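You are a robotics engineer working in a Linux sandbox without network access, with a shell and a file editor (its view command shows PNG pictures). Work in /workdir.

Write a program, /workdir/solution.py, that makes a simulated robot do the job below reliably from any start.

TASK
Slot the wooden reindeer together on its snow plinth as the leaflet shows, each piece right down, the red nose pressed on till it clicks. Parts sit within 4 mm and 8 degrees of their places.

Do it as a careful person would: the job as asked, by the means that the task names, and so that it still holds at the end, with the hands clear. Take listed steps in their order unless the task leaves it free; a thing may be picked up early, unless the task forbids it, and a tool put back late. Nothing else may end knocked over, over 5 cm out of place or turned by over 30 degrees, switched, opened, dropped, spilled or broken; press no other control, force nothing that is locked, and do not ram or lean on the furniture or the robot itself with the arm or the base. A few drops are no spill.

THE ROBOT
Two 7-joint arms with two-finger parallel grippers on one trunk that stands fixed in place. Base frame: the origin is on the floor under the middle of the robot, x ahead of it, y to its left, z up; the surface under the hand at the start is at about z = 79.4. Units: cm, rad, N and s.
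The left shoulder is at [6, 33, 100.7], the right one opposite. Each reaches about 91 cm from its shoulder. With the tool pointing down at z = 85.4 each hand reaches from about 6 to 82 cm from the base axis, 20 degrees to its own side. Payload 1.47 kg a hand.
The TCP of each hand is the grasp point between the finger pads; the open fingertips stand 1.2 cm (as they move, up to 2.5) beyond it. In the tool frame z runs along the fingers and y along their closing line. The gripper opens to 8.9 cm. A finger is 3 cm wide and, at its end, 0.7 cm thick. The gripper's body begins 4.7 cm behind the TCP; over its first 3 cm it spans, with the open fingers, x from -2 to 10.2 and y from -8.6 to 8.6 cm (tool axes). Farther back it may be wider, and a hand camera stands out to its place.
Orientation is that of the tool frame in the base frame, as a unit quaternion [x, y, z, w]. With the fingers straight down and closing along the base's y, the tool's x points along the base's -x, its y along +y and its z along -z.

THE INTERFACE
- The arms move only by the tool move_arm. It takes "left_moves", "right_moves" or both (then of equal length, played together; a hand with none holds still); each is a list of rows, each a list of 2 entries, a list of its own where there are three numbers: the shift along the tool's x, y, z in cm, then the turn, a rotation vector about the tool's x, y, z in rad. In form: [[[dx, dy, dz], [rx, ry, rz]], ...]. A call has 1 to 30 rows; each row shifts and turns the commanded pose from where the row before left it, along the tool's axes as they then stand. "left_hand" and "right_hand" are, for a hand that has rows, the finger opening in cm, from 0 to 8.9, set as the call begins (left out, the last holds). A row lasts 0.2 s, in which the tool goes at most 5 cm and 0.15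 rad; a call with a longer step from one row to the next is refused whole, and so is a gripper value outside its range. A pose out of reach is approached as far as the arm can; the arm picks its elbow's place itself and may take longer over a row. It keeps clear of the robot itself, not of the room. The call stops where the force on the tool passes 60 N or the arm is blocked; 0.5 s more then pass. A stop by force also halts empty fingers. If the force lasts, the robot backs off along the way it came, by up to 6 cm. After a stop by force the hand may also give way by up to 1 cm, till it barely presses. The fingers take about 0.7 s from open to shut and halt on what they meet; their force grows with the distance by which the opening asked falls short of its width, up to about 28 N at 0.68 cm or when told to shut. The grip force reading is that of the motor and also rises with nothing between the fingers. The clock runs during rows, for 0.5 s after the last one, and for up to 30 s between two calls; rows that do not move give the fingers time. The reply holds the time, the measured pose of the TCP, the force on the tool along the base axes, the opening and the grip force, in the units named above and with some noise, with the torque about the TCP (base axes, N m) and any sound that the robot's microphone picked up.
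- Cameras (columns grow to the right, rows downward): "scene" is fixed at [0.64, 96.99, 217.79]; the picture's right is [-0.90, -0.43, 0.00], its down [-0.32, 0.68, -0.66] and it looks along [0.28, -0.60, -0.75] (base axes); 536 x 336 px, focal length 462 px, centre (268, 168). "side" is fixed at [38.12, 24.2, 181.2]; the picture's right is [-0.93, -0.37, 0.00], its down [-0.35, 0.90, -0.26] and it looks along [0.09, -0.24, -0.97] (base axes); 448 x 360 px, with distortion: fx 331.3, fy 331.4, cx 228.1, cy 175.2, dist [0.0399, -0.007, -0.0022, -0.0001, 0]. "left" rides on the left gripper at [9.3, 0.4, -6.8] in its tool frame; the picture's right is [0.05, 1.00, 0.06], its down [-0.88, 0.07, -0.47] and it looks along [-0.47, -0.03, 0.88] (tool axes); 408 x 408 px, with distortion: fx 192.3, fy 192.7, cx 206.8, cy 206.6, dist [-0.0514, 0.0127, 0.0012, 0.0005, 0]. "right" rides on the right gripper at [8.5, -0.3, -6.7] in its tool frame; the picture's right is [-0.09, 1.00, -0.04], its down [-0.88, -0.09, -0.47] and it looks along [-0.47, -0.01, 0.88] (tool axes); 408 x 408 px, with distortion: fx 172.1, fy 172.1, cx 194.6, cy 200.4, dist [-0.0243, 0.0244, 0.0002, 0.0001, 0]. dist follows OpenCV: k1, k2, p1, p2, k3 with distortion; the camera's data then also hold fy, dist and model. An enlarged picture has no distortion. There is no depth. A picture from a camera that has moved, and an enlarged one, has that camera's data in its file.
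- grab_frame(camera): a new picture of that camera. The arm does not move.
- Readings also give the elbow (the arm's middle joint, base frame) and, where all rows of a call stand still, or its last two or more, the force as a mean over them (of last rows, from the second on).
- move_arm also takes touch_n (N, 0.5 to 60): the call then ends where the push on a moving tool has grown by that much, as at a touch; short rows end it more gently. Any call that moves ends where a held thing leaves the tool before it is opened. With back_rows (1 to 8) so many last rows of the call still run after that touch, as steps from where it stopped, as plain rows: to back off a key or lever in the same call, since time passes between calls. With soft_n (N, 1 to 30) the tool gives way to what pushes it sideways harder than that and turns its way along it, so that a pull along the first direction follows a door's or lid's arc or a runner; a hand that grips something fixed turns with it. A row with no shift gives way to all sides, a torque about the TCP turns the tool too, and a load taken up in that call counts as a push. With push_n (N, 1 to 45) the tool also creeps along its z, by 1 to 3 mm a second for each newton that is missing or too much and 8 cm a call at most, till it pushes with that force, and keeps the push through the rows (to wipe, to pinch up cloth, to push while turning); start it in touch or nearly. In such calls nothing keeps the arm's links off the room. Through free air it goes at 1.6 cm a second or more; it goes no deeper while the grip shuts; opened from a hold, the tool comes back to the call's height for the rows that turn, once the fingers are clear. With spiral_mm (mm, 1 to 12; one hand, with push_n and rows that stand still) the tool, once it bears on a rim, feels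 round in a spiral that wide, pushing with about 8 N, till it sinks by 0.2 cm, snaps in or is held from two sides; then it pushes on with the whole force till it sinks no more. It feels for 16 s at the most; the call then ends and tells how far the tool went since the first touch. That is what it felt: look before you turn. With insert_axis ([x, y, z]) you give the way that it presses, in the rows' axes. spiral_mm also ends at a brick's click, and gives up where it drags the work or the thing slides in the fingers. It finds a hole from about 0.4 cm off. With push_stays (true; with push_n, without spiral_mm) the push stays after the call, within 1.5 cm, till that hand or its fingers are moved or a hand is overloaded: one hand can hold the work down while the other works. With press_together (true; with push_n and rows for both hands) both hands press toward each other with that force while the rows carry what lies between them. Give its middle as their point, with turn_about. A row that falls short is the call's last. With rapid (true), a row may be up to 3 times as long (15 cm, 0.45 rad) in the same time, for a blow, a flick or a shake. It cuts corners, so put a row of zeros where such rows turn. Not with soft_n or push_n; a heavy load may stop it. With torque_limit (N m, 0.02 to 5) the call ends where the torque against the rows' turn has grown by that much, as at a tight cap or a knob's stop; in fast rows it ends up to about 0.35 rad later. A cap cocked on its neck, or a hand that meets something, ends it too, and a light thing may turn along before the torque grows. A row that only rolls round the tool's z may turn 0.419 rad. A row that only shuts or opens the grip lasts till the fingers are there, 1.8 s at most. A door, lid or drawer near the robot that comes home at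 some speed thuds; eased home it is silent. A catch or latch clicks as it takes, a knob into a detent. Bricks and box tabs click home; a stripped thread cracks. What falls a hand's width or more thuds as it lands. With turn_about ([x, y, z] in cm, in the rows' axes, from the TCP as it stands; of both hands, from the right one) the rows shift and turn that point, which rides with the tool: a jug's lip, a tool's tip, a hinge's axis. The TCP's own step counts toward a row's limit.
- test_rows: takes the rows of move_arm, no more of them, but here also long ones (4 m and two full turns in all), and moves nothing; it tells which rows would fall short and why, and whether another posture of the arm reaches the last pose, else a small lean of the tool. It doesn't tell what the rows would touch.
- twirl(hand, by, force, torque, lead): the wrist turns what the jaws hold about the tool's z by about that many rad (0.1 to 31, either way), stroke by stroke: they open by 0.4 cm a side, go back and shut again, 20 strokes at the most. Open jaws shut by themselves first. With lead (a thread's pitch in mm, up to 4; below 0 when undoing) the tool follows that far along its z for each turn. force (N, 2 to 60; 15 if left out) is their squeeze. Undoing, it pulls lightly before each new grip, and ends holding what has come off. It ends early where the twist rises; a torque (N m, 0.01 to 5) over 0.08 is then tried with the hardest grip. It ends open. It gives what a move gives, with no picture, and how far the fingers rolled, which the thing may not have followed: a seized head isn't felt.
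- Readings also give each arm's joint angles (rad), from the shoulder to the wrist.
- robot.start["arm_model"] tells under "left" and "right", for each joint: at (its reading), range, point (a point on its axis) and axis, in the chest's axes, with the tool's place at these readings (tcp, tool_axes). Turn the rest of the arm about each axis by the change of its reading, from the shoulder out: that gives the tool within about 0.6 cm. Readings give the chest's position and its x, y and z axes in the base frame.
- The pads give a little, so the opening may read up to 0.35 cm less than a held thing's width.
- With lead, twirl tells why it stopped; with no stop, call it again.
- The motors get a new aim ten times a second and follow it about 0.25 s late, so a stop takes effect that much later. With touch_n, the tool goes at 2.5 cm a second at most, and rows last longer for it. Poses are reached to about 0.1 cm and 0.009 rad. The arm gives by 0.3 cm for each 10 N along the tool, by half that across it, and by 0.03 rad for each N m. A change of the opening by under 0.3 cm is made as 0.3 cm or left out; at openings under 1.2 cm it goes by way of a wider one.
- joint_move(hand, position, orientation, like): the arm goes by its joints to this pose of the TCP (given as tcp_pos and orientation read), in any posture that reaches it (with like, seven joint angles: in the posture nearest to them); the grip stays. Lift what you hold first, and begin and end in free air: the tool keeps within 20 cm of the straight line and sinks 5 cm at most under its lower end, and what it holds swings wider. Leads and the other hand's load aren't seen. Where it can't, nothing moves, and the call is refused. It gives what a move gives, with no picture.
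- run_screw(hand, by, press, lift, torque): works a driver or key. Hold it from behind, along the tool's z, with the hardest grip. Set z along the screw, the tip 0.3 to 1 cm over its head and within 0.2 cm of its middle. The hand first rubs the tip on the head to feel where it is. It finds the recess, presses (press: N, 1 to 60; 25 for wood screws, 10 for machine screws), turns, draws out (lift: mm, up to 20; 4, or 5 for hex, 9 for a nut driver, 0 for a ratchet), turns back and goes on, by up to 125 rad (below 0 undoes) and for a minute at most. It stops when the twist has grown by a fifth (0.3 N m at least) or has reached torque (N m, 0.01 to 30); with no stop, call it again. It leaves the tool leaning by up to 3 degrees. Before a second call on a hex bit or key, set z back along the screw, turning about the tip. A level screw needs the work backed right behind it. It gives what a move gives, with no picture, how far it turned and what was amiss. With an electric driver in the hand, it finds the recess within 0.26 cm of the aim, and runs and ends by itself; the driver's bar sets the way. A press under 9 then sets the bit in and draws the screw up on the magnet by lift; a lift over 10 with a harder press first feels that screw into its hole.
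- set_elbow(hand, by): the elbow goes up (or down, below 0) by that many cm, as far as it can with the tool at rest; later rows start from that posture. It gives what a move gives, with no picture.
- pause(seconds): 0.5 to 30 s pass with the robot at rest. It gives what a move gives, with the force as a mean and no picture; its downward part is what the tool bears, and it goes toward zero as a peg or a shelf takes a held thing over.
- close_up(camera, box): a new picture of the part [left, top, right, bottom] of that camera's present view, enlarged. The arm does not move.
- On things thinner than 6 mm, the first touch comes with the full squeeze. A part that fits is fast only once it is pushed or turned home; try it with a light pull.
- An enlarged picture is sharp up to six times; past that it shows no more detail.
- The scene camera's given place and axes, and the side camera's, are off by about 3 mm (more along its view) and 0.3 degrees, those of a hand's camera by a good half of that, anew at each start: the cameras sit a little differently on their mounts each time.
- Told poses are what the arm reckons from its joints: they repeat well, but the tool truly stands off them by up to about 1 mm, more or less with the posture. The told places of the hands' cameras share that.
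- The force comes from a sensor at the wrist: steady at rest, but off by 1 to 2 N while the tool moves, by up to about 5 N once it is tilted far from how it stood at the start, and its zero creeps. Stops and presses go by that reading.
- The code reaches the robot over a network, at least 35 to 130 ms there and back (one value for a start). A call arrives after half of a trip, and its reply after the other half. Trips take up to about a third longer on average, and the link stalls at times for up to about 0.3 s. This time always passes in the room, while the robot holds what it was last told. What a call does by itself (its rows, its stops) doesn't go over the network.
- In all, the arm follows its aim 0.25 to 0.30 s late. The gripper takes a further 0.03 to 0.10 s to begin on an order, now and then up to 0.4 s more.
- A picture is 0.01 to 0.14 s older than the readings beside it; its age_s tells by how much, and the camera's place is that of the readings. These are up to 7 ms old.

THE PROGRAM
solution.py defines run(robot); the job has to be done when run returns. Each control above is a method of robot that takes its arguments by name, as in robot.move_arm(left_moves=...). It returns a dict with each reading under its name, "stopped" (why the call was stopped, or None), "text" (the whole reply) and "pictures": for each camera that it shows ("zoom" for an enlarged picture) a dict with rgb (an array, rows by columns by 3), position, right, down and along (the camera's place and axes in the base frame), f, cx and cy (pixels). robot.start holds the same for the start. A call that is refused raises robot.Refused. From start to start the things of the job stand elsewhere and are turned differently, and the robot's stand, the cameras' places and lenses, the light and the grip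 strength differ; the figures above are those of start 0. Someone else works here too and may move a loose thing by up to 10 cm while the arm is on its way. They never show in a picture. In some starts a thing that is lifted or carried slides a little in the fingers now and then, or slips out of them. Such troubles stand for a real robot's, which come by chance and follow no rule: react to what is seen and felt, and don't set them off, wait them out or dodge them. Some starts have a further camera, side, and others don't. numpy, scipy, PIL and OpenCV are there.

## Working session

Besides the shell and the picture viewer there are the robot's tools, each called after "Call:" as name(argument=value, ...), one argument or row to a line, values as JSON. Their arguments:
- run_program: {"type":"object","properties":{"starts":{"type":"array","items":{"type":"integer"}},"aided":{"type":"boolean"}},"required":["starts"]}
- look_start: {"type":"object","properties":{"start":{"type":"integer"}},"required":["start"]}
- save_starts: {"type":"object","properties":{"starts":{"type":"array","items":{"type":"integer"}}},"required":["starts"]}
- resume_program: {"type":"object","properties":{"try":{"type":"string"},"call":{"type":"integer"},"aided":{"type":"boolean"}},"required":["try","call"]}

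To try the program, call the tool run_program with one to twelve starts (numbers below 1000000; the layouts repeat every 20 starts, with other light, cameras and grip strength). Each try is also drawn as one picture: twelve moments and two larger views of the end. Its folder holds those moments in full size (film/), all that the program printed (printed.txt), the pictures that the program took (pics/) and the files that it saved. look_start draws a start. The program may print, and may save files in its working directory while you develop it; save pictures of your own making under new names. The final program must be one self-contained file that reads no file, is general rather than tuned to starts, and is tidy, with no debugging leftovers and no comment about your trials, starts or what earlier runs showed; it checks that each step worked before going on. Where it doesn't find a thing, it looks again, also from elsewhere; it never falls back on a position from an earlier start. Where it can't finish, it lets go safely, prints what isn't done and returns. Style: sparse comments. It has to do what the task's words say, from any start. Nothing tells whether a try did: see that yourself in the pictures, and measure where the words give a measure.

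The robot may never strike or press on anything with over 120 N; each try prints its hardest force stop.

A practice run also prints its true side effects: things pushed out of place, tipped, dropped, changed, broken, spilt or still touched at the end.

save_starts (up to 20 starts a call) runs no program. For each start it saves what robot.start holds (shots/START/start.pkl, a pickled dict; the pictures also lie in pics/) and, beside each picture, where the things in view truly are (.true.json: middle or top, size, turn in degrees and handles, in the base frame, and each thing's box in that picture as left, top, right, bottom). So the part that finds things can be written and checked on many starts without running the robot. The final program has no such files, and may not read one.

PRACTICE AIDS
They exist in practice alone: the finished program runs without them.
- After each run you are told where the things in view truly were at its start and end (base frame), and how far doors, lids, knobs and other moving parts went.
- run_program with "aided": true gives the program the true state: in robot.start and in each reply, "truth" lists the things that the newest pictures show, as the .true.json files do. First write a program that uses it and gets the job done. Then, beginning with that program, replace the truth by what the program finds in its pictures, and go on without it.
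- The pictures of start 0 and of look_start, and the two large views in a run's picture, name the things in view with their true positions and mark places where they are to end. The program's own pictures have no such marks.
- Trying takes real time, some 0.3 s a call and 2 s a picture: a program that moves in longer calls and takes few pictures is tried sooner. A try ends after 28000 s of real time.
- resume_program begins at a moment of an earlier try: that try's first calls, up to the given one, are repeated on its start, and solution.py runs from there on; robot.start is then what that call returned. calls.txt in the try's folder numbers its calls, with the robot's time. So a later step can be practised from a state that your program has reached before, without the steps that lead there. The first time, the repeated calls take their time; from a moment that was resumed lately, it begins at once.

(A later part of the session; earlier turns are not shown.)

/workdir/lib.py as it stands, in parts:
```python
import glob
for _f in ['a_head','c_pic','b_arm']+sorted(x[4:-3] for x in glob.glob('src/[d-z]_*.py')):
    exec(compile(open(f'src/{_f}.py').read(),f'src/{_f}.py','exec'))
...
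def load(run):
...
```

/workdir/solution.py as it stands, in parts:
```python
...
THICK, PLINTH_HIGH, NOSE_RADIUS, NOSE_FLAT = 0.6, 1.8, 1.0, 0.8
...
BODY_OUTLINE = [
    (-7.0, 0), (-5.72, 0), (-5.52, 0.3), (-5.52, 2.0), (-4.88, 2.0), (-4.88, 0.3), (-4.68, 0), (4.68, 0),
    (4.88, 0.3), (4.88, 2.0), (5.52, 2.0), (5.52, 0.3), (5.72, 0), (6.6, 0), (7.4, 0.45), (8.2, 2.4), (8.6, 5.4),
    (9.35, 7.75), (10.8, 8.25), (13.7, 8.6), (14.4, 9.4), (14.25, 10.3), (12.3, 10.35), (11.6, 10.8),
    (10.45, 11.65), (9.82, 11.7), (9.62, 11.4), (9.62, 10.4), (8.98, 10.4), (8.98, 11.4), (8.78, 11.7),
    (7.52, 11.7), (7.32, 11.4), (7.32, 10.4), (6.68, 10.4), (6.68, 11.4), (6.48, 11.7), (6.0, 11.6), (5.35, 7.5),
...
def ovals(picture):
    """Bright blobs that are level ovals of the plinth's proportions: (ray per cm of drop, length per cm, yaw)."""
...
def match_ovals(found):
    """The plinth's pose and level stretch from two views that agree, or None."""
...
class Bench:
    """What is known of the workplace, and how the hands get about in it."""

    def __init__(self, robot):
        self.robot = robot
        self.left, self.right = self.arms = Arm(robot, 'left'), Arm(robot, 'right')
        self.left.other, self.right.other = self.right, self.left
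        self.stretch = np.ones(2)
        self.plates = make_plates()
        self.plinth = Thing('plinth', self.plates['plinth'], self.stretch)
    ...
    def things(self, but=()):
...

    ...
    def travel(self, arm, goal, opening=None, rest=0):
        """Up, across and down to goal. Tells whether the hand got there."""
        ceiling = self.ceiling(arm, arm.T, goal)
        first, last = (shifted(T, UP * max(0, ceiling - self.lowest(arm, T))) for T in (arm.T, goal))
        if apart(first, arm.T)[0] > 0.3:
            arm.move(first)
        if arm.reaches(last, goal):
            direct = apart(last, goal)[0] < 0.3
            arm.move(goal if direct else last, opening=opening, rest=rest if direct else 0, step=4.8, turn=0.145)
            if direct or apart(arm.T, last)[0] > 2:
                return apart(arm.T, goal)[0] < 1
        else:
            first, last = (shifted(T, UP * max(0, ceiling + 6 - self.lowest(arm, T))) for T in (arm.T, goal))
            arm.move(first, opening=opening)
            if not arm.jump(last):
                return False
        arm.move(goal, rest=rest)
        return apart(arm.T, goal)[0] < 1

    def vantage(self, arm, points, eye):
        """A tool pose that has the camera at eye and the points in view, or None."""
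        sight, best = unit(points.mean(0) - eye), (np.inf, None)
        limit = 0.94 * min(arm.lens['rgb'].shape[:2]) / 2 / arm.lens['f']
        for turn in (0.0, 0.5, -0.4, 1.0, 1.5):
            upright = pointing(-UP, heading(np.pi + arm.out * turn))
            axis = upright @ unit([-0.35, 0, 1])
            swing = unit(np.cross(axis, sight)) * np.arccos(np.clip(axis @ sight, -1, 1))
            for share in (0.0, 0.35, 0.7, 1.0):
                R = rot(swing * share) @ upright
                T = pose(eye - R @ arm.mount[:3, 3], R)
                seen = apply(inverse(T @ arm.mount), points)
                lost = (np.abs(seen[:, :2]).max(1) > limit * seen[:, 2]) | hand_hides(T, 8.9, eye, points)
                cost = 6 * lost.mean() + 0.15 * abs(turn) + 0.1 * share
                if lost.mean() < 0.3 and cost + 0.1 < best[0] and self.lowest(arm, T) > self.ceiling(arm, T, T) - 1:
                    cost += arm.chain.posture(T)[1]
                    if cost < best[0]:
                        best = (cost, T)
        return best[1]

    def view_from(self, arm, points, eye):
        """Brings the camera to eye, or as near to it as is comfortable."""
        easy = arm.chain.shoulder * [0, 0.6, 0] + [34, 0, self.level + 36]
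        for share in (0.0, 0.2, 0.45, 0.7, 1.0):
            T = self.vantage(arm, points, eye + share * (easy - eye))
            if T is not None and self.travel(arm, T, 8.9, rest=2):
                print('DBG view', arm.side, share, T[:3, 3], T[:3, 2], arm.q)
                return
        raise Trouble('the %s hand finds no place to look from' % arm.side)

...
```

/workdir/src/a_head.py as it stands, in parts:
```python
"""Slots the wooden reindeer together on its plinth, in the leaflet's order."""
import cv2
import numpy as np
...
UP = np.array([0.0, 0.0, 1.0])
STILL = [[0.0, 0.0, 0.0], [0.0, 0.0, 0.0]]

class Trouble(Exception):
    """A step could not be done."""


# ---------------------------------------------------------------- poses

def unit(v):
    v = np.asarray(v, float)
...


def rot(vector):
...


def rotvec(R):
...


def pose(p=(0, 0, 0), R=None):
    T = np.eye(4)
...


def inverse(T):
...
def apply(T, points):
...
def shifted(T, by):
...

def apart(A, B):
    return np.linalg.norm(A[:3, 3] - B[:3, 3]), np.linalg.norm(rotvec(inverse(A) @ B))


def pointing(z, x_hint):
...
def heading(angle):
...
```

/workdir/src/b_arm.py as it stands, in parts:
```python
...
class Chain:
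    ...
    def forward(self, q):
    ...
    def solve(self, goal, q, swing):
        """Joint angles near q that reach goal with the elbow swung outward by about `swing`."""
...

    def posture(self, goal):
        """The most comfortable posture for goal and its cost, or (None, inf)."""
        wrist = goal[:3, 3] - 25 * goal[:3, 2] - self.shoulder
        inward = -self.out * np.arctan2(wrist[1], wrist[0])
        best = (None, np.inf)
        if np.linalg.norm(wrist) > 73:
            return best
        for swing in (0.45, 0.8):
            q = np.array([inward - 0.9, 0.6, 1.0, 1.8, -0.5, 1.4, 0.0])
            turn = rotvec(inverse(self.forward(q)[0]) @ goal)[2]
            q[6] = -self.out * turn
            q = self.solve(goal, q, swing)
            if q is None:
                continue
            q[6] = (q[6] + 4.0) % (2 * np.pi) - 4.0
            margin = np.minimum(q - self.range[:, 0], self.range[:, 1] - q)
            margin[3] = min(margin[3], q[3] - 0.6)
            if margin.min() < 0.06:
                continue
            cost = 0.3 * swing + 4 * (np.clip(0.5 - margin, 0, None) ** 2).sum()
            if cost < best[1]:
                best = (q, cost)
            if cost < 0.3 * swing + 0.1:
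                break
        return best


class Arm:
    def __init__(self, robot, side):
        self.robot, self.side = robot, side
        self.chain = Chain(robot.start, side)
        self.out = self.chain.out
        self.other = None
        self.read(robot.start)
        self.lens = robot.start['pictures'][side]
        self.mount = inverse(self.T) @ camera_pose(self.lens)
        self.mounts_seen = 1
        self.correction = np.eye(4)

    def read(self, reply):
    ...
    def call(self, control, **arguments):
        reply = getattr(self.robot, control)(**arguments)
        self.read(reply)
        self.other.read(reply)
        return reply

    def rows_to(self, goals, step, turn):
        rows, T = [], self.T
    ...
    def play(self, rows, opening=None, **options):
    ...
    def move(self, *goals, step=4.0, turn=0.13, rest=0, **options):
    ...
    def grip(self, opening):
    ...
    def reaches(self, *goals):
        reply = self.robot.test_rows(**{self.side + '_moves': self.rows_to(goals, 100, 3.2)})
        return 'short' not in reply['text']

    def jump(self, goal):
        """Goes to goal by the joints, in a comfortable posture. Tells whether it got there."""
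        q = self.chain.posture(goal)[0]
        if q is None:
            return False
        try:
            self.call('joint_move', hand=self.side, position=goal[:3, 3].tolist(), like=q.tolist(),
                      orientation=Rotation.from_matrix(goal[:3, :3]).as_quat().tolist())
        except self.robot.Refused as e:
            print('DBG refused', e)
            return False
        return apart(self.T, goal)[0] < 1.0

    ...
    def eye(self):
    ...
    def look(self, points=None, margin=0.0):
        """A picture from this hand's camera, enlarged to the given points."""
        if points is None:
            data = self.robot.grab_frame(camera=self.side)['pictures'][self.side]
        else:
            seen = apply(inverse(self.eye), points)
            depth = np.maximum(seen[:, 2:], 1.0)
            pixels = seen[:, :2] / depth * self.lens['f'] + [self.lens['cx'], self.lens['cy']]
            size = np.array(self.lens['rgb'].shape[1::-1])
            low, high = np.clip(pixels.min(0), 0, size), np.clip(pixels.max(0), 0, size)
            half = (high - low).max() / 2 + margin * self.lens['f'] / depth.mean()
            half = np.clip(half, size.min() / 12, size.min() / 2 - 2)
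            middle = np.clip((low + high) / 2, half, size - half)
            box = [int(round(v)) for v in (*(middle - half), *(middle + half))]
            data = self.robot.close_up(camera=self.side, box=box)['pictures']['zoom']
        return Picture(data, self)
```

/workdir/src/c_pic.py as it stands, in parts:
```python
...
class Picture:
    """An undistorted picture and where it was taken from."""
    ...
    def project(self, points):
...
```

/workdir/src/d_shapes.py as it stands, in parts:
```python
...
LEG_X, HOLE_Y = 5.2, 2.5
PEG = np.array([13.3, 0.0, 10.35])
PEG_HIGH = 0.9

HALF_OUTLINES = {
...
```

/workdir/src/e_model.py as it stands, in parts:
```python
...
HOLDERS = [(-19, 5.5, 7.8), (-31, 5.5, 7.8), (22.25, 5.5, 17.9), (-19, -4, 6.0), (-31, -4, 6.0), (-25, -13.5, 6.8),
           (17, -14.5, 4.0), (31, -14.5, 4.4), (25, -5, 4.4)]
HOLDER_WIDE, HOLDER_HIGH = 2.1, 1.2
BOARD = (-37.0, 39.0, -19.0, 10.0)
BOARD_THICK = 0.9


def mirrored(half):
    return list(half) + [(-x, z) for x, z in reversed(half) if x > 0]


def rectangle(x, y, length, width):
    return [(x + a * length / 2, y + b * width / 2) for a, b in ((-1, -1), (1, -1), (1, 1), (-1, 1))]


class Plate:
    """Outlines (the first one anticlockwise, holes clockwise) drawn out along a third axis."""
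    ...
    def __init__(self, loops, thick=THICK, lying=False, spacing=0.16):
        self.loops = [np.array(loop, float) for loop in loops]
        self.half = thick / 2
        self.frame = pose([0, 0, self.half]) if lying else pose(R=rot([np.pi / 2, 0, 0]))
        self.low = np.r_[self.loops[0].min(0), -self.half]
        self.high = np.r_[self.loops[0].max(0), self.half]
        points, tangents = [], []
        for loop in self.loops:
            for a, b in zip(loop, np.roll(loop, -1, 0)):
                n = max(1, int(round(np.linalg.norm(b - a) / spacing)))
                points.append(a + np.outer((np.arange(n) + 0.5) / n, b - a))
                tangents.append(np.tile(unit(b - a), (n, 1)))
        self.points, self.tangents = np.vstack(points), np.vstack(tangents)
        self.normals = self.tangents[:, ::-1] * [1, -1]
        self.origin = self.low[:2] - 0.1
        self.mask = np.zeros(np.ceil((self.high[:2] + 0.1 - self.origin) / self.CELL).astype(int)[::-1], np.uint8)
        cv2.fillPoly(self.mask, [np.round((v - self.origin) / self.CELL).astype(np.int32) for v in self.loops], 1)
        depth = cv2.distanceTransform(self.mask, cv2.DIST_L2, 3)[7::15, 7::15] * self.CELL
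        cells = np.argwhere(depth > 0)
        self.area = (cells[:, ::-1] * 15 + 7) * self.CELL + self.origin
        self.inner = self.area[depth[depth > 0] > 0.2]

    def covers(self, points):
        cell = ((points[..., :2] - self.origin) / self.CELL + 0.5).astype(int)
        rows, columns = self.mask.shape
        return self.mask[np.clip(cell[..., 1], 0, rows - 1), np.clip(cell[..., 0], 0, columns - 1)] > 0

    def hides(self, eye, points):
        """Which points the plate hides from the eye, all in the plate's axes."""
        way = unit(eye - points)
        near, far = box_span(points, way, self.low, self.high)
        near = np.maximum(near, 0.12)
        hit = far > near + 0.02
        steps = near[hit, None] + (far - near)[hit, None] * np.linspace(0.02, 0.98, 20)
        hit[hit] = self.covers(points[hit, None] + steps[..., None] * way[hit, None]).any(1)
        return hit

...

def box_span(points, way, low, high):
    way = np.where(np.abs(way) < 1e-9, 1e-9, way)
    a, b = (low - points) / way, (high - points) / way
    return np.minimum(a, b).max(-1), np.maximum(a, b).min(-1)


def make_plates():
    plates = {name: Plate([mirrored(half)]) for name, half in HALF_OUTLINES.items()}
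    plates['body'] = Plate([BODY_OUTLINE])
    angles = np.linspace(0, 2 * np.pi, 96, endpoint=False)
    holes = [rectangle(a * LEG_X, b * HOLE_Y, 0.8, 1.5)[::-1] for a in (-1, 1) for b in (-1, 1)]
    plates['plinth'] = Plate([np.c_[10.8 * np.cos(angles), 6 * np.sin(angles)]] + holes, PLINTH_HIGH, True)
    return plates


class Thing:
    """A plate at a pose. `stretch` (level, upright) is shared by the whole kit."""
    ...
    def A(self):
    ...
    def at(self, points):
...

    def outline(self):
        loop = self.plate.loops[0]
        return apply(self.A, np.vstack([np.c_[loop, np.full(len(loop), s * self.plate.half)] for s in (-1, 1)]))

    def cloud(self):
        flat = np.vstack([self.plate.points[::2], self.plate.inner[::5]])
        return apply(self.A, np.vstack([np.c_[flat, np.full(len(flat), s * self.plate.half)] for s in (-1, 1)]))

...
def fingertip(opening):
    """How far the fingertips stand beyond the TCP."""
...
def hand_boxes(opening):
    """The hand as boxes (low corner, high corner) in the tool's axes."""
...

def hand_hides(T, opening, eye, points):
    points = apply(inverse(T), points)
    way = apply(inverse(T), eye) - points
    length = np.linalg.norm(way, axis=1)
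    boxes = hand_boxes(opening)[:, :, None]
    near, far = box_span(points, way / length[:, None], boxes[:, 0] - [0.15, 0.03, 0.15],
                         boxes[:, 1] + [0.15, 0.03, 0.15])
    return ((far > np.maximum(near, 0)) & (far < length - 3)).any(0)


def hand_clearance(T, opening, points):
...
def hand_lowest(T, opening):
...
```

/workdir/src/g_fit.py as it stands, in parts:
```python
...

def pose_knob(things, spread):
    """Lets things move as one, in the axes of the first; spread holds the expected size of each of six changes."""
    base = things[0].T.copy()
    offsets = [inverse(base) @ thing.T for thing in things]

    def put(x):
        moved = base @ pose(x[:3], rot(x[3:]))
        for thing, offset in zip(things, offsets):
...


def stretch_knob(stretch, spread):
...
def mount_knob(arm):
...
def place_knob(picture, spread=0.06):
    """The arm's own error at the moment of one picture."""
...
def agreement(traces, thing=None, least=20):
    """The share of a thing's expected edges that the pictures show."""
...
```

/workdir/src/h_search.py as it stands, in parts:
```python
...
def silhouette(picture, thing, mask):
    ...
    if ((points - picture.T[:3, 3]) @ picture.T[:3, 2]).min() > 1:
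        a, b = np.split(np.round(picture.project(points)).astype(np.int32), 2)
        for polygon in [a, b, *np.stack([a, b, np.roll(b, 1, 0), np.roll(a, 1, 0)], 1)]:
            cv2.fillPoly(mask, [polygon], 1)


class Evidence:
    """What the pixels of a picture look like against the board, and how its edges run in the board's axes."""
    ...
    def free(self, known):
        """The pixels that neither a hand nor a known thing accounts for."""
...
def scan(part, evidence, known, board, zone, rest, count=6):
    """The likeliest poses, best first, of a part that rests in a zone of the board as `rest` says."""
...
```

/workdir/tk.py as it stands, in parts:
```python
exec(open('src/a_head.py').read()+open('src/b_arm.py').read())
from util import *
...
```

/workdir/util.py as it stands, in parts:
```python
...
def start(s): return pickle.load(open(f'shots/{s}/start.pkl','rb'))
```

```bash
cd /workdir && python3 - <<'E'
s=open('src/b_arm.py').read()
a=s.index('    def posture(self, goal):');b=s.index('class Arm:')
s=s[:a]+'''    def posture(self, goal):
        """The most comfortable posture for goal and its cost, or (None, inf)."""
        wrist = goal[:3, 3] - 25 * goal[:3, 2] - self.shoulder
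        inward = -self.out * np.arctan2(wrist[1], wrist[0])
        best = (None, np.inf)
        if np.linalg.norm(wrist) > 72.5:
            return best
        for bend in ((-0.5, 1.4), (-1.9, 1.0), (1.2, 1.0))[:1 if goal[2, 2] < -0.85 else 3]:
            seed = np.array([inward - 0.9, 0.6, 1.0, 1.8, *bend, 0.0])
            seed[6] = -self.out * rotvec(inverse(self.forward(seed)[0]) @ goal)[2]
            for swing in (0.45, 0.8, 0.1):
                q = self.solve(goal, seed, swing)
                if q is None:
                    continue
                q[::2] = (q[::2] + np.pi) % (2 * np.pi) - np.pi
                margin = np.minimum(q - self.range[:, 0], self.range[:, 1] - q)
                margin[3] = min(margin[3], q[3] - 0.55)
                cost = 0.3 * abs(swing - 0.45) + 3 * (np.clip(0.5 - margin, 0, None) ** 2).sum() \\
                    + max(0.0, 0.5 - abs(q[5]))
                if margin.min() > 0.1 and cost < best[1]:
                    best = (q, cost)
                if best[1] < 0.2:
                    return best
        return best

    def spheres(self, q):
        """The forearm and the hand as spheres: middles and radii."""
        T, points, _ = self.forward(q)
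        wrist = T[:3, 3] - 23 * T[:3, 2]
        middles = np.vstack([np.linspace(points[3], points[4], 7), wrist,
                             apply(T, [[0, 0, -14], [0, 0, -6], [9.5, 0, -8], [0, 0, 0]])])
        return middles, np.r_[np.full(9, 5.5), 7.0, 3.5, 3.5]


'''+s[b:]
s=s.replace("        self.mounts_seen = 1\n","")
s=s.replace("""        except self.robot.Refused as e:
            print('DBG refused', e)
""","""        except self.robot.Refused:
            note('refused', sys.exc_info()[1])  #D
""")
s=s.replace("""        self.other.read(reply)
        return reply
""","""        self.other.read(reply)
        heard(self, control, arguments, reply)  #D
        return reply
""")
s=s.replace("""        return 'short' not in reply['text']
""","""        if 'short' in reply['text']: note('test', self.side, reply['text'][:330])  #D
        return 'short' not in reply['text']
""")
s=s.replace("""        return Picture(data, self)
""","""        return keep(Picture(data, self))  #D
        return Picture(data, self)
""")
open('src/b_arm.py','w').write(s)

s=open('src/e_model.py').read()
s=s.replace("""        self.inner = self.area[depth[depth > 0] > 0.2]
""","""        self.inner = self.area[depth[depth > 0] > 0.2]
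        self.corners = self.on_faces(self.loops[0])
        self.surface = self.on_faces(np.vstack([self.loops[0], self.points[::2], self.inner[::5]]))

    def on_faces(self, flat):
        return np.vstack([np.c_[flat, np.full(len(flat), sign * self.half)] for sign in (-1, 1)])

    @staticmethod
    def shadows(corners):
        \"\"\"Polygons that cover the plate in a picture, from its corners' pixels.\"\"\"
        a, b = np.split(corners, 2)
        return [a, b, *np.stack([a, b, np.roll(b, 1, 0), np.roll(a, 1, 0)], 1)]
""")
a=s.index('def box_span')
s=s[:a]+'''class Ball:
    """The nose, with the mouth of its hole at the origin. It answers the same questions as a plate."""

    dark_cut = 0
    frame = np.eye(4)
    centre = UP * NOSE_FLAT
    low, high = centre - NOSE_RADIUS, centre + NOSE_RADIUS

    def __init__(self):
        z, angle = np.linspace(-0.99, 0.99, 80), np.arange(80) * 2.39996
        self.ways = np.c_[np.sqrt(1 - z * z) * np.cos(angle), np.sqrt(1 - z * z) * np.sin(angle), z]
        self.corners = self.surface = self.centre + NOSE_RADIUS * self.ways

    @staticmethod
    def shadows(corners):
        return [cv2.convexHull(corners)]

    def hides(self, eye, points):
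        way, towards = unit(eye - points), self.centre - points
        return ((towards * way).sum(1) > 0.12) & (np.linalg.norm(np.cross(towards, way), axis=1) < NOSE_RADIUS)

    def face_points(self, eye):
        facing = self.ways @ unit(eye - self.centre)
        return self.surface[(facing > 0.4) & (facing < 0.85) & (self.surface[:, 2] > 0.1)]

    def edges(self, eye):
        sight = unit(eye - self.centre)
        angles = np.linspace(0, 2 * np.pi, 48, endpoint=False)
        out = np.c_[np.cos(angles), np.sin(angles)] @ pointing(sight, np.cross(sight, [1.0, 0.1, 0.0]))[:, :2].T
        out = out[out[:, 2] * NOSE_RADIUS > 0.05 - NOSE_FLAT]
        return [self.centre + NOSE_RADIUS * out, np.cross(sight, out), out, np.ones(len(out)), out]


'''+s[a:]
s=s.replace("""    plates['body'] = Plate([BODY_OUTLINE])
""","""    plates['body'], plates['nose'] = Plate([BODY_OUTLINE]), Ball()
""")
a=s.index('    def outline(self):');b=s.index('    def hides(self, eye, points):\n        back')
s=s[:a]+'''    def outline(self):
        return apply(self.A, self.plate.corners)

    def cloud(self):
        return apply(self.A, self.plate.surface)

'''+s[b:]
open('src/e_model.py','w').write(s)

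s=open('src/h_search.py').read()
s=s.replace("""        a, b = np.split(np.round(picture.project(points)).astype(np.int32), 2)
        for polygon in [a, b, *np.stack([a, b, np.roll(b, 1, 0), np.roll(a, 1, 0)], 1)]:
""","""        for polygon in thing.plate.shadows(np.round(picture.project(points)).astype(np.int32)):
""")
s+='''def red_balls(evidence, known, radius):
    """Places where red blobs of the nose's size meet in two pictures."""
    rays, places = [], []
    for e in evidence:
        stats, middles = cv2.connectedComponentsWithStats(((e.red > 0.5) * e.free(known)).astype(np.uint8))[2:]
        for area, middle in zip(stats[1:, 4], middles[1:]):
            ray = e.picture.rays(middle)
            if area > 20:
                rays.append((e.picture.T[:3, 3], unit(ray), np.sqrt(area / np.pi / (ray @ ray) ** 1.5) / e.picture.f))
    for i, a in enumerate(rays):
        for b in rays[:i]:
            if np.linalg.norm(a[0] - b[0]) < 4:
                continue
            lengths = np.linalg.lstsq(np.c_[a[1], -b[1]], b[0] - a[0], rcond=None)[0]
            ends = [v[0] + v[1] * length for v, length in zip((a, b), lengths)]
            sizes = lengths * [a[2], b[2]] / radius
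            if np.linalg.norm(ends[0] - ends[1]) < 0.7 and sizes.min() > 0.55 and sizes.max() < 1.35 \\
                    and all(np.linalg.norm(ends[0] - place) > 0.5 for place in places):
                places.append(np.mean(ends, 0))
    return places


'''
open('src/h_search.py','w').write(s)

s=open('src/g_fit.py').read()
s=s.replace('''def pose_knob(things, spread):
    """Lets things move as one, in the axes of the first; spread holds the expected size of each of six changes."""
    base = things[0].T.copy()
''','''def pose_knob(things, spread, frame=None):
    """Lets things move as one, in the axes of the first; spread holds the expected size of each of six changes."""
    base = things[0].T.copy() if frame is None else frame
''')
open('src/g_fit.py','w').write(s)
E
cat > src/k_grasp.py <<'E'
# ---------------------------------------------------------------- grasps

# hand: the tool's pose in the part's axes; wide and loose: the openings before the grip and after it.
Grasp = namedtuple('Grasp', 'cost hand width wide loose')


def face_grasps(part):
    """Grips on the two faces of a plate, with the fingers leaning in its plane."""
    cells = part.plate.area * part.stretch
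    balance, width = cells[:, 0].mean(), THICK * part.stretch[0]
    grasps = []
    for lean in (0.0, 0.25, -0.25, 0.5, -0.5, 0.8, -0.8, 1.15, -1.15, 1.55, -1.55):
        side, ahead = np.array([np.cos(lean), 0, np.sin(lean)]), np.array([np.sin(lean), 0, -np.cos(lean)])
        across, along = cells @ side[::2], cells @ ahead[::2]
        for offset in np.arange(np.ceil(across.min() * 3), across.max() * 3) / 3:
            under = np.abs(across - offset) < 1.5
            for depth in along[under].min() + np.array([0.9, 1.3, 1.7, 2.2, 2.8, 3.5]):
                pad = cells[under & (along < depth)]
                area, lever = 0.09 * len(pad), abs(pad[:, 0].mean() - balance)
                if area < 1.5 or lever > 3.5:
                    continue
                cost = 3 / area + 0.2 * lever / np.sqrt(pad.var(0).sum()) + 0.6 * abs(lean)
                place = offset * side + (depth - fingertip(width)) * ahead
                grasps += [Grasp(cost, pose(place, pointing(ahead, sign * side)), width, 2.0, 1.3) for sign in (-1, 1)]
    return grasps


def ball_grasps(part, seat):
    """Grips on the nose's equator, fingers across its hole."""
    radius, grasps = NOSE_RADIUS * part.stretch[0], []
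    for spin in np.arange(0, 2 * np.pi, np.pi / 6):
        for lean in (0.0, 0.3, -0.3):
            R = rot(UP * spin) @ pointing(-UP, heading(0)) @ rot([0, lean, 0])
            place = UP * NOSE_FLAT * part.stretch[1] - R[:, 2] * (fingertip(2 * radius) - 0.55 + 1.3 * abs(lean))
            grasps.append(Grasp(2 * abs(lean), pose(place, R), 2 * radius, 2 * radius + 1.4, 2 * radius + 0.8))
    return grasps


def way_in(T):
    """The direction, about upward, along which the open fingers come and go."""
    return unit(UP - T[2, 1] * T[:3, 1])


def room(T, opening, way, points):
    """The hand's least clearance on its way to T."""
    points = points[np.linalg.norm(points - apply(T, [2, 0, -12]), axis=1) < 28]
    least = hand_clearance(T, opening, points)
    for back in (1.0, 2.2, 3.6, 5.2, 7.5):
        if least > 0:
            least = min(least, hand_clearance(shifted(T, back * way), opening, points))
    return least


E
sed -i 's/^import cv2$/from collections import namedtuple\n\nimport cv2/' src/a_head.py
cat > mk.sh <<'E'
#!/bin/bash
# ./mk.sh final -> tidy file; ./mk.sh [extra files] -> with debug lines
cd /workdir
if [ "$1" = final ]; then cat src/a_head.py src/c_pic.py src/b_arm.py $(ls src/[d-z]_*.py) | grep -v '#D$' > solution.py
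else cat src/a_head.py src/c_pic.py src/b_arm.py $(ls src/[d-z]_*.py) dev.py "$@" > solution.py; fi
python3 -m py_compile solution.py
E
cat > dev.py <<'E'


import pickle, time, sys, traceback
np.set_printoptions(precision=2, suppress=True, linewidth=250)
LOG, FITS, NOW = [], [], dict(t=0, truth=None, b=None)
def note(*a):
    a = [round(float(x), 2) if isinstance(x, (float, np.floating)) else x for x in a]
    with open('notes.txt', 'a') as f: print('%6.1f' % NOW['t'], *a, file=f)
def heard(arm, control, arguments, reply):
    NOW['t'] = reply['time']; NOW['truth'] = reply.get('truth')
    extra = [l for l in reply['text'].split('\n') if not l.startswith(('time', 'left_', 'right_', 'chest'))]
    if reply['stopped'] or any(w in reply['text'].lower() for w in ('click', 'thud', 'sound', 'heard')):
        note('   !', arm.side, control, arm.force, ' | '.join(extra)[:200])
def keep(p):
    p.n = len(LOG); LOG.append(p); p.t = NOW['t']; return p
def shot(tag, pictures, targets):
    b = NOW['b']; things = b.things()
    FITS.append(dict(tag=tag, t=NOW['t'], pics=[(p.n, p.T) for p in pictures], things=[(t.kind, t.T.copy(), t in targets) for t in things], stretch=b.stretch.copy(), truth=NOW['truth']))
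    return '#%d' % (len(FITS) - 1)
def dump():
    pickle.dump(dict(fits=FITS, log=[dict(jpg=cv2.imencode('.png', p.rgb)[1], f=p.f, centre=p.centre, told=p.told, side=p.arm.side, hands=p.hands, tag=p.t) for p in LOG]), open('log.pkl', 'wb'))
def six(A, B):
    D = inverse(A) @ B
    return np.r_[D[:3, 3], np.degrees(rotvec(D))]
def down(yaw, lean=0.0): return pointing(-UP, heading(yaw)) @ rot([0, -lean, 0])
_run = run
def run(robot):
    try: _run(robot)
    except Exception: note(traceback.format_exc()); print(traceback.format_exc()[-600:])
    finally: dump()
E
```

```text
(no output)
```

```bash
cd /workdir && cat > src/m_bench.py <<'E'
# ---------------------------------------------------------------- getting about

class Bench:
    """What is known of the workplace, and how the hands get about in it."""

    def __init__(self, robot):
        NOW['b'] = self  #D
        self.robot = robot
        self.left, self.right = self.arms = Arm(robot, 'left'), Arm(robot, 'right')
        self.left.other, self.right.other = self.right, self.left
        self.stretch = np.ones(2)
        plates = make_plates()
        self.board = Thing('board', None, self.stretch)
        self.plinth = Thing('plinth', plates['plinth'], self.stretch)
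        self.parts = [Thing(kind, plates[kind], self.stretch) for kind in SEARCH_ORDER]
        self.holders, self.built, self.held = [], [], {}

    @property
    def level(self):
        return self.board.T[2, 3]

    @property
    def carried(self):
        return [part for part, _ in self.held.values()]

    @property
    def loose(self):
        return [part for part in self.parts if part not in self.built + self.carried]

    def things(self, but=()):
        return [t for t in [self.plinth] + self.holders + self.parts if t.T is not None and t not in but]

    def leaflet(self):
        u, high = (v.ravel() for v in np.meshgrid(np.arange(-38, 39, 1.5), np.arange(0, 30, 1.5)))
        return self.board.at(np.c_[u, 12.5 + 0.5 * high, high])

    def obstacles(self, but=()):
        return np.vstack([self.leaflet()] + [t.cloud() for t in self.things([*but, *self.carried])])

    def cells(self, points):
        return tuple(np.clip(np.round(apply(inverse(self.board.T), points)[:, :2]).astype(int) + 80, 0, 159).T)

    def skyline(self):
        """Heights to stay above, cm by cm. Loose parts get a wide berth, since someone may move them."""
        total = np.full((160, 160), self.level + 12 * any(part.T is None for part in self.parts), np.float32)
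        for things, berth in (([], 1), (self.things(self.carried), 3), (self.things(self.carried + self.built), 9)):
            points = np.vstack([thing.cloud() for thing in things]) if things else self.leaflet()
            heights = np.zeros_like(total)
            np.maximum.at(heights, self.cells(points), points[:, 2])
            disc = cv2.getStructuringElement(cv2.MORPH_ELLIPSE, (2 * berth + 1,) * 2)
            total = np.maximum(total, cv2.dilate(heights, disc))
        return total

    def cruise(self, arm, start, goal, skyline):
        """The height of the TCP at which the hand and its load clear everything between two poses."""
        if arm in self.held:
            points = np.vstack([hand_points(arm.width), apply(inverse(arm.T), self.held[arm][0].outline())])
        else:
            points = np.vstack([hand_points(0.0), hand_points(OPEN)])
        distance, angle = apart(start, goal)
        height = 0.0
        for share in np.linspace(0, 1, 1 + int(np.ceil(distance / 2 + angle / 0.15))):
            T = between(start, goal, share)
            places = apply(T, points)
            height = max(height, (skyline[self.cells(places)] - places[:, 2]).max() + T[2, 3])
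        return height + 2.0

    def go(self, arm, *goals, **options):
        """A straight move that keeps track of the load."""
        reply = arm.move(*goals, **options)
        self.follow(arm)
        return reply

    def follow(self, arm):
        if arm in self.held:
            part, place = self.held[arm]
            part.T = arm.T @ place
            if arm.width < 0.3:
                del self.held[arm]
                raise Slipped('the %s slipped out of the fingers' % part.kind)

    def gap(self, arm, q, others):
        """The least distance between this arm and the other one in any of its given postures."""
        a, radii = arm.chain.spheres(q)
        return min((np.linalg.norm(a[:, None] - b, axis=2) - radii[:, None] - radii).min()
                   for b, _ in map(arm.other.chain.spheres, others))

    def park(self, arm):
        facing = pointing(-UP, heading(np.pi + 0.7 * arm.out))
        return self.travel(arm, pose([36, 36 * arm.out, self.level + 27], facing))

    def drawn_in(self, arm, T):
        """T, or the nearest pose toward the shoulder that is in reach."""
        inward = unit((arm.chain.shoulder - T[:3, 3]) * [1, 1, 0])
        poses = [shifted(T, inward * back) for back in range(0, 20, 3)]
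        return next((T for T in poses if arm.chain.posture(T)[0] is not None), T)

    def travel(self, arm, goal, opening=None, rest=0):
        """Up, across and down to goal. Tells whether the hand got there."""
        height = self.cruise(arm, arm.T, goal, self.skyline())
        first, last = (raised(T, height) for T in (arm.T, goal))
        last = self.drawn_in(arm, last)
        q, final = (arm.chain.posture(T)[0] for T in (last, goal))
        if q is None or final is None:
            note('travel: no posture', arm.side, goal[:3, 3], goal[:3, 2], height)  #D
            return False
        crowded = min(self.gap(arm, p, [arm.other.q]) for p in [*np.linspace(q, arm.q, 5)[:4], final]) < 2
        if crowded and not arm.other.busy:
            arm.busy = True
            self.park(arm.other)
            arm.busy = False
        if apart(first, arm.T)[0] > 0.3:
            self.go(arm, first)
        if np.abs(q - arm.q).max() < 2.3 and arm.reaches(last, goal):
            self.go(arm, last, opening=opening, rest=rest * (apart(last, goal)[0] < 0.05))
        else:
            first, last = (self.drawn_in(arm, raised(T, height + 5)) for T in (arm.T, goal))
            self.go(arm, first, opening=opening)
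            arm.jump(last)
            self.follow(arm)
        if apart(arm.T, last)[0] < 1.5 and apart(last, goal)[0] >= 0.05:
            self.go(arm, raised(goal, min(height, goal[2, 3] + 8)), goal, step=3.0, rest=rest)
        distance, angle = apart(arm.T, goal)
        if distance > 0.4: note('travel short', arm.side, distance, angle, arm.q, final)  #D
        return distance < 0.8 and angle < 0.08

    def vantage(self, arm, points, eye, skyline, others=()):
        """A tool pose that has the camera at eye and the points in view, or None."""
        sight, best = unit(points.mean(0) - eye), (np.inf, None)
        limit = 0.94 * min(arm.lens['rgb'].shape[:2]) / 2 / arm.lens['f']
        for turn in (0.0, 0.5, -0.4, 1.0, -0.8, 1.5):
            upright = pointing(-UP, heading(np.pi + arm.out * turn))
            axis = upright @ unit([-0.35, 0, 1])
            swing = unit(np.cross(axis, sight)) * np.arccos(np.clip(axis @ sight, -1, 1))
            for share in (0.0, 0.35, 0.7, 1.0):
                R = rot(swing * share) @ upright
                T = pose(eye - R @ arm.mount[:3, 3], R)
                seen = apply(inverse(T @ arm.mount), points)
                lost = (np.abs(seen[:, :2]).max(1) > limit * seen[:, 2]) | hand_hides(T, OPEN, eye, points)
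                cost = 6 * lost.mean() + 0.15 * abs(turn) + 0.1 * share
                if lost.mean() > 0.25 or cost + 0.1 > best[0] or T[2, 3] < self.cruise(arm, T, T, skyline):
                    continue
                q, effort = arm.chain.posture(T)
                if cost + effort < best[0] and (not others or self.gap(arm, q, others) > 3):
                    best = (cost + effort, T)
        return best[1]

    def view_from(self, arm, points, eyes, others=()):
        """Brings the camera to the first of the eyes that it can take."""
        skyline = self.skyline()
        for eye in eyes:
            T = self.vantage(arm, points, eye, skyline, others)
            if T is not None and self.travel(arm, T, OPEN, rest=2):
                note('view', arm.side, [e is eye for e in eyes].index(True), apply(inverse(self.board.T), eye), T[:3, 2], arm.q)  #D
                return
        raise Trouble('the %s hand finds no place to look from' % arm.side)

    def look_from(self, arm, points, eye):
        """A picture from a place in the board's axes, or from as near to it as is comfortable."""
        eye, easy = self.board.at(eye), arm.chain.shoulder * [0, 0.6, 0] + [34, 0, self.level + 36]
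        self.view_from(arm, points, [eye + share * (easy - eye) for share in (0.0, 0.2, 0.45, 0.7, 1.0)])
        return arm.look(points, 0.8)

    def watch(self, arm, points, others=(), sides=(0.8, 1.0, 0.6, 0.35)):
        """Sets this hand's camera low and aslant to the reindeer, to see the points."""
        ways = [far * np.array([-arm.out * np.sin(side) * np.cos(high), -np.cos(side) * np.cos(high), np.sin(high)])
                for high in (0.35, 0.5, 0.65, 0.8) for side in sides for far in (27, 32)]
        self.view_from(arm, points, [points.mean(0) + self.board.T[:3, :3] @ way for way in ways], others)


E
cat > src/n_scout.py <<'E'
# ---------------------------------------------------------------- finding everything

STANDING = [0.5, 0.5, 0.1, 0.01, 0.01, 0.1]


class Scout(Bench):
    def find_plinth(self):
        found = [oval for data in self.robot.start['pictures'].values() for oval in ovals(Picture(data))]
        high = max(arm.T[2, 3] for arm in self.arms)
        for x, y in ((38, 22), (46, 16), (32, 16), (52, 30)):
            for arm in sorted(self.arms, key=lambda a: a.out * a.T[1, 3]):
                arm.jump(pose([x, arm.out * y, high], pointing(-UP, heading(np.pi))))
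            if match_ovals(found) is None:
                for camera in self.robot.start['pictures']:
                    found += ovals(Picture(self.robot.grab_frame(camera=camera)['pictures'][camera]))
            if match_ovals(found) is not None:
                self.plinth.T, self.stretch[:] = match_ovals(found)
                self.board.T = self.plinth.T
                return
        raise Trouble('the plinth was not found')

    def photograph(self, arm, zone):
        """Three pictures of a zone of the board."""
        grid = np.meshgrid(np.linspace(*zone[:2], 4), np.linspace(*zone[2:], 3), [0, 8])
        points = self.board.at(np.stack(grid, -1).reshape(-1, 3))
        u, v = np.clip(np.mean(zone[:2]), -24, 24), np.mean(zone[2:])
        return [self.look_from(arm, points, [u + arm.out * aside, v - back, high])
                for aside, back, high in ((0, 3, 38), (12, 19, 32), (-12, 19, 32))]

    def survey(self):
        """Finds the plinth and the parts, the kit's stretch, and how the hand cameras truly sit."""
        self.find_plinth()
        rim, close, wide = self.plinth.outline(), [], []
        for arm, zone in zip(self.arms, ZONES):
            close.append(self.look_from(arm, rim, [-2 * arm.out, -9, 26]))
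            R = pointing(-UP, self.board.T[:3, 0] * arm.out)
            if self.travel(arm, pose(self.board.at([-3 * arm.out, -2, 27]) - R @ arm.mount[:3, 3], R), rest=2):
                close.append(arm.look(rim, 0.8))
            close.append(self.look_from(arm, rim, [-24 * arm.out, -19, 22]))
            wide.append(self.photograph(arm, zone))

        plinth, level = self.plinth, [1, 1, 1, 0, 0, 0.05]
        plinth.T, self.stretch[:] = match_ovals([oval for p in close for oval in ovals(p)]) or (plinth.T, self.stretch)
        fit(close, [plinth], [plinth], [pose_knob([plinth], level), stretch_knob(self.stretch, [0.05, 0.03])],
            (0.8, 0.5, 0.3))
        cameras = [mount_knob(arm) for arm in self.arms] + [place_knob(picture) for picture in close]
        traces = fit(close, [plinth], [plinth], [pose_knob([plinth], level), stretch_knob(self.stretch, [0.05, 0.03])]
                     + cameras)
        if agreement(traces) < 0.6:
            raise Trouble('the plinth was not recognised')
        self.board.T = plinth.T
        self.holders = [Thing('holder', holder(length), self.stretch, pose(self.board.at([u, v, 0]), plinth.T[:3, :3]))
                        for u, v, length in HOLDERS]
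        for pictures, zone in zip(wide, ZONES):
            self.identify(pictures, zone, fallen=False)
        found = [part for part in self.parts if part.T is not None and part.kind != 'nose']
        knobs = [pose_knob([part], [0.3, 0.3, 0.02, 0.01, 0.005, 0.05]) for part in found + [plinth]]
        knobs += [place_knob(picture) for picture in sum(wide, [])] + [stretch_knob(self.stretch, [0.01, 0.04])]
        traces = fit(close + sum(wide, []), found + [plinth], self.things(), knobs + cameras)
        note('survey', shot('survey', close + sum(wide, []), self.things()), self.stretch * 100, [(p.kind, round(float(agreement(traces, p)), 2)) for p in found], [a.correction[:3, 3] for a in self.arms])  #D

    def guesses(self, part, evidence, zone, fallen):
        if part.kind == 'nose':
            places = red_balls(evidence, self.things(), NOSE_RADIUS * self.stretch[0])
            return [(pose(place - UP * NOSE_FLAT * self.stretch[1]), [0.5, 0.5, 0.5, 0, 0, 0]) for place in places]
        wider = np.add(zone, [-6, 6, -6, 6])
        rests = [(np.eye(4), STANDING)]
        for sign in (1, -1)[:fallen * (1 + (part.kind == 'body'))]:
            rests.append((pose(UP * 0.5, rot([sign * np.pi / 2, 0, 0])), [0.5, 0.5, 0.5, 0.15, 0.15, 0.15]))
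        return [(T, spread) for rest, spread in rests
                for score, T in scan(part, evidence, self.things(), self.board, wider, rest) if score > 0.3]

    def identify(self, pictures, zone, fallen):
        """Looks in the pictures for each part whose place is not known."""
        evidence = [Evidence(picture, self.board) for picture in pictures]
        absent = set()
        for part in self.parts:
            if part.T is not None or part.kind in absent:
                continue
            best = (0.62, None)
            for part.T, spread in self.guesses(part, evidence, zone, fallen):
                traces = fit(pictures, [part], self.things(), [pose_knob([part], spread, pose(part.middle))])
                shown = sorted(agreement([trace]) for trace in traces)
                if len(shown) > 1 and shown[-2] > 0.5 and agreement(traces) > best[0]:
                    best = (agreement(traces), part.T)
            part.T = best[1]
            if part.T is None:
                absent.add(part.kind)
            else: note('found', part.kind, best[0], six(self.board.T, part.T))  #D

    def search(self, kind, near=None):
        """Looks for a loose part of this kind, first near a given point, then all over the board."""
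        zones = [MIDDLE_ZONE, *ZONES]
        if near is not None:
            u, v = apply(inverse(self.board.T), near)[:2] / self.stretch[0]
            zones = [(u - 12, u + 12, v - 12, min(v + 12, 12))] + sorted(zones, key=lambda z: abs(z[0] + z[1] - 2 * u))
        missing = [part for part in self.parts if part.kind == kind and part.T is None]
        for zone in zones:
            arm = self.left if self.board.at([np.mean(zone[:2]), np.mean(zone[2:]), 0])[1] > 0 else self.right
            pictures = self.photograph(arm, zone)
            for part in self.loose:
                if part.T is not None and not self.confirm(part, pictures):
                    part.T = None
            self.identify(pictures, zone, fallen=True)
            note('search', kind, zone, shot('search', pictures, self.loose))  #D
            if any(part.T is not None for part in missing):
                return
        raise Trouble('the %s was not found' % kind)

    def confirm(self, part, pictures):
        """Refines a loose part's pose. False where the pictures show that it is no longer there."""
        before, frame = part.T, pose(part.middle)
        spread = [0.2, 0.2, 0.08] + ([0, 0, 0] if part.kind == 'nose' else [0.01, 0.01, 0.03])
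        traces = fit(pictures, [part], self.things(), [pose_knob([part], spread, frame)])
        note('confirm', part.kind, shot('confirm', pictures, [part]), agreement(traces), [t.count for t in traces], six(before, part.T))  #D
        if agreement(traces) > 0.5:
            return True
        part.T = before
        return sum(trace.count for trace in traces) < 20


E
cat > src/p_build.py <<'E'
# ---------------------------------------------------------------- building

class Builder(Scout):
    def placed(self, kind):
        return [part for part in self.built if part.kind == kind]

    def supports(self, step):
        return {'legs': [self.plinth], 'body': self.placed('legs')}.get(step.kind) or self.placed('body')

    def seat(self, step):
        """Where a step's part belongs, going by the latest sight of what bears it."""
        if step.kind != 'body':
            support = self.supports(step)[0]
            return pose(support.at([step.x, 0, step.z]), support.T[:3, :3] @ rot(UP * np.pi / 2))
        front, back = (legs.at([0, 0, 10.8]) for legs in self.placed('legs'))
        up = unit(sum(legs.T[:3, 2] for legs in self.placed('legs')))
        ahead = unit((front - back) * [1, 1, 0])
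        up = unit(up - ahead * (up @ ahead))
        return pose((front + back) / 2 - up * (10.8 - step.z) * self.stretch[1], pointing(up, ahead))

    def ways_round(self, step, hand):
        """The turns about the upright with which a part fits its seat."""
        first = np.arctan2(-hand[1, 1], hand[0, 1]) if step.kind == 'nose' else 0.0
        return [pose(R=rot(UP * (first + turn))) for turn in (0.0, np.pi)[:1 + (step.kind != 'body')]]

    def plan(self, step, part):
        """The arm, grasp and way round that suit both the part's place and its seat."""
        grasps = ball_grasps(part, None) if part.kind == 'nose' else face_grasps(part)
        others, own, seat = self.obstacles([part]), part.cloud(), self.seat(step)
        efforts, best = {}, (np.inf, None)

        def effort(arm, T, lift, grain):
            key = (arm, grain, *np.round(T[:3, 3] / grain), *np.round(T[:3, :3].ravel(), 2))
            if key not in efforts:
                efforts[key] = arm.chain.posture(shifted(T, UP * lift))[1]
                efforts[key] += arm.chain.posture(T)[1] if efforts[key] < np.inf else 0
            return efforts[key] / 2

        for grasp in sorted(grasps, key=lambda g: g.cost):
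            if grasp.cost > best[0] - 0.05:
                break
            pick = part.T @ grasp.hand
            if hand_lowest(pick, grasp.width) < min(own[:, 2].min(), self.level) + 0.08:
                continue
            free = room(pick, grasp.wide, way_in(pick), others)
            if free < 0.2 or hand_clearance(pick, grasp.wide, own) < 0.3:
                continue
            for turn in self.ways_round(step, grasp.hand):
                put = seat @ turn @ grasp.hand
                spare = room(put, grasp.loose, UP, others)
                for arm in self.arms if spare > 0.12 else ():
                    cost = grasp.cost + 1.5 * (max(0, 0.6 - free) + max(0, 0.45 - spare))
                    cost += 0.03 * max(0, 10 - arm.out * pick[1, 3]) + 0.15 * apart(pick, put)[1]
                    if all(cost < best[0] and cost + effort(arm, pick, 14, grain) + effort(arm, put, 8, grain) < best[0]
                           for grain in (3.0, 0.01)):
                        best = (cost + effort(arm, pick, 14, 0.01) + effort(arm, put, 8, 0.01), (arm, grasp, turn))
                        info = (free, spare, pick[:3, 0], pick[:3, 2], put[:3, 0], put[:3, 2])  #D
        if best[1] is None:
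            raise Trouble('no grasp was found for the %s' % part.kind)
        note('plan', part.kind, best[1][0].side, best[0], best[1][1].cost, 'tip', apply(best[1][1].hand, [0, 0, 2.5]), best[1][1].hand[:3, 2], *info)  #D
        return best[1]

    def pick(self, arm, part, grasp):
        """Takes the part, if it is still where it was seen."""
        hand = part.T @ grasp.hand
        over = np.clip(part.outline()[:, 2].max() - hand_lowest(hand, grasp.wide), 0, 5) + 2.5
        if not self.travel(arm, shifted(hand, way_in(hand) * over), grasp.wide, rest=2):
            raise Trouble('the %s hand did not get to the %s' % (arm.side, part.kind))
        if not self.confirm(part, [arm.look(part.outline(), 1.0)]):
            raise Slipped('the %s has been moved' % part.kind)
        hand = part.T @ grasp.hand
        arm.move(shifted(hand, way_in(hand) * (over - 1.5)), hand, step=0.5, touch_n=5)
        if apart(arm.T, hand)[0] < 0.4:
            arm.grip(0.0)
        note('grip', arm.width, arm.force, six(hand, arm.T))  #D
        if abs(arm.width - grasp.width) > 0.3:
            arm.grip(grasp.wide)
            arm.move(shifted(arm.T, way_in(hand) * over))
            raise Slipped('the fingers missed the %s' % part.kind)
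        self.held[arm] = (part, inverse(grasp.hand))
        self.go(arm, shifted(arm.T, UP * 2.5), step=0.7)

    def joint(self, step):
        """Points round the place where a step's part meets its support."""
        seat, long = self.seat(step), 7.5 if step.kind == 'body' else 3.2
        corners = np.stack(np.meshgrid([-long, long], [-2, 2], [step.entry - 2, step.entry + 5]), -1).reshape(-1, 3)
        return apply(seat, corners)

    def measure(self, arm, step, part):
        """Fits the part and its support to both hands' pictures. Returns how well the part agrees."""
        supports, before = self.supports(step), part.T
        olds = [s.T for s in supports]  #D
        pictures = [hand.look(self.joint(step), 1.5) for hand in (arm, arm.other)]
        if part.kind == 'nose':
            knob = pose_knob([part], [0.2, 0.2, 0.2, 0, 0, 0])
        elif arm in self.held:
            knob = pose_knob([part], [0.4, 0.03, 0.4, 0.008, 0.08, 0.008], arm.T)
        else:
            knob = pose_knob([part], [0.2, 0.2, 0.3, 0.02, 0.03, 0.02], pose(part.middle, part.T[:3, :3]))
        knobs = [pose_knob([s], [0.15, 0.15, 0.1] + ([0, 0] if s is self.plinth else [0.01, 0.01]) + [0.01])
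                 for s in supports]
        knobs += [knob, place_knob(pictures[0], 0.04), place_knob(pictures[1], 0.15)]
        traces = fit(pictures, [part] + supports, self.things(), knobs, (0.6, 0.4, 0.25, 0.12, 0.07))
        note('measure', part.kind, shot('measure', pictures, [part] + supports), [(t.thing.kind, t.count, round(float(agreement([t])), 2)) for t in traces], six(before, part.T), [six(o, s.T) for o, s in zip(olds, supports)], pictures[0].offset, pictures[1].offset)  #D
        if arm in self.held:
            self.held[arm] = (part, inverse(arm.T) @ part.T)
        return agreement(traces, part)

    def insert(self, arm, step, part, turn):
        def hand(height):
            return self.seat(step) @ pose(UP * height) @ turn @ inverse(self.held[arm][1])

        entry = step.entry * self.stretch[1]
        if not self.travel(arm, hand(entry + 2.0), rest=2):
            raise Trouble('the %s hand did not get to the seat of the %s' % (arm.side, part.kind))
        for _ in range(2):
            self.measure(arm, step, part)
            self.go(arm, hand(entry + 0.7), step=1.0, turn=0.05, rest=2)
        for force in (5, 10, 10, 10):
            reply = self.go(arm, hand(-0.5), step=0.25, touch_n=force)
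            arm.play([STILL] * 2)
            note('down', reply['stopped'], arm.force, arm.torque, six(self.seat(step) @ turn, part.T), arm.width)  #D
            if not reply['stopped'] or apply(inverse(self.seat(step)), part.T[:3, 3])[2] < 0.1:
                break

    def fit_part(self, step):
        if not any(part.kind == step.kind and part.T is not None for part in self.loose):
            self.search(step.kind)
        part = min((part for part in self.loose if part.kind == step.kind and part.T is not None),
                   key=lambda part: np.linalg.norm(part.middle - self.plinth.middle))
        arm, grasp, turn = self.plan(step, part)
        put = self.seat(step) @ turn @ grasp.hand
        self.watch(arm.other, self.joint(step), [arm.chain.posture(T)[0] for T in (put, shifted(put, 8 * UP))])
        try:
            self.pick(arm, part, grasp)
            self.insert(arm, step, part, turn)
        except Slipped as e:
            note(e)
            part.T = None
            return
        del self.held[arm]
        self.built.append(part)
        arm.grip(grasp.loose)
        arm.move(shifted(arm.T, UP * 5), step=1.5, rest=2)
        self.measure(arm, step, part)
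        note('SEATED', part.kind, six(self.seat(step) @ turn, part.T))  #D


def run(robot):
    builder = Builder(robot)
    builder.survey()
    for step in STEPS:
        builder.fit_part(step)
    for arm in builder.arms:
        builder.park(arm)
E
python3 - <<'E'
s=open('src/a_head.py').read()
s=s.replace('''    """A step could not be done."""
''','''    """A step could not be done."""


class Slipped(Trouble):
    """A part is not where it was thought to be."""
''')
s=s.replace("STILL = [[","OPEN = 8.9\nSTILL = [[")
s=s.replace('''def apart(A, B):''','''def raised(T, height):
    return shifted(T, UP * max(0.0, height - T[2, 3]))


def between(A, B, share):
    return pose(A[:3, 3] + share * (B[:3, 3] - A[:3, 3]), A[:3, :3] @ rot(share * rotvec(inverse(A) @ B)))


def apart(A, B):''')
open('src/a_head.py','w').write(s)
s=open('src/b_arm.py').read()
s=s.replace("        self.other = None\n","        self.other, self.busy = None, False\n")
open('src/b_arm.py','w').write(s)
s=open('src/e_model.py').read()
s=s.replace('''BOARD_THICK = 0.9
''','''BOARD_THICK = 0.9
ZONES, MIDDLE_ZONE = [(-36, -14, -16, 9), (4, 37, -20, 8)], (-14, 14, -22, 8)
SEARCH_ORDER = ['body', 'legs', 'legs', 'antlers', 'saddle', 'rib', 'rib', 'ears', 'tail', 'nose']

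# The leaflet's steps: the part, its place on what bears it, and how far above that the two first meet.
Step = namedtuple('Step', 'name kind x z entry')
STEPS = [Step('front legs', 'legs', LEG_X, 0.0, 1.8), Step('hind legs', 'legs', -LEG_X, 0.0, 1.8),
         Step('body', 'body', 0.0, 7.8, 4.0), Step('nose', 'nose', 13.3, 10.35, 0.9),
         Step('front rib', 'rib', 2.6, 0.4, 4.8), Step('hind rib', 'rib', -2.6, 0.4, 4.6),
         Step('saddle', 'saddle', 0.0, 0.4, 4.6), Step('tail', 'tail', -7.2, 2.6, 2.45),
         Step('ears', 'ears', 7.0, 9.2, 2.5), Step('antlers', 'antlers', 9.3, 9.0, 2.7)]
''')
s=s.replace('''def make_plates():''','''def holder(length):
    plate = Plate([rectangle(0, 0, length, HOLDER_WIDE), rectangle(0, 0, length - 1.3, 0.8)[::-1]], HOLDER_HIGH, True, 0.3)
    plate.dark_cut = 0
    return plate


def make_plates():''')
s=s.replace('''def hand_hides(''','''def hand_points(opening):
    shares = np.stack(np.meshgrid([0, 1], [0, 0.5, 1], [0, 0.35, 0.7, 1]), -1).reshape(-1, 1, 3)
    boxes = hand_boxes(opening)
    return (boxes[:, 0] + shares * (boxes[:, 1] - boxes[:, 0])).reshape(-1, 3)


def hand_hides(''')
open('src/e_model.py','w').write(s)
s=open('src/d_shapes.py').read()
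s=s.replace("PEG = np.array([13.3, 0.0, 10.35])\nPEG_HIGH = 0.9\n","")
open('src/d_shapes.py','w').write(s)
s=open('lib.py').read()
s=s.replace("import glob\n","import glob,sys\nNOW={}\ndef note(*a): print(*a)\ndef shot(*a): return ''\n",1)
open('lib.py','w').write(s)
E
./mk.sh; wc solution.py
```

```text
 1434  8589 70433 solution.py
```

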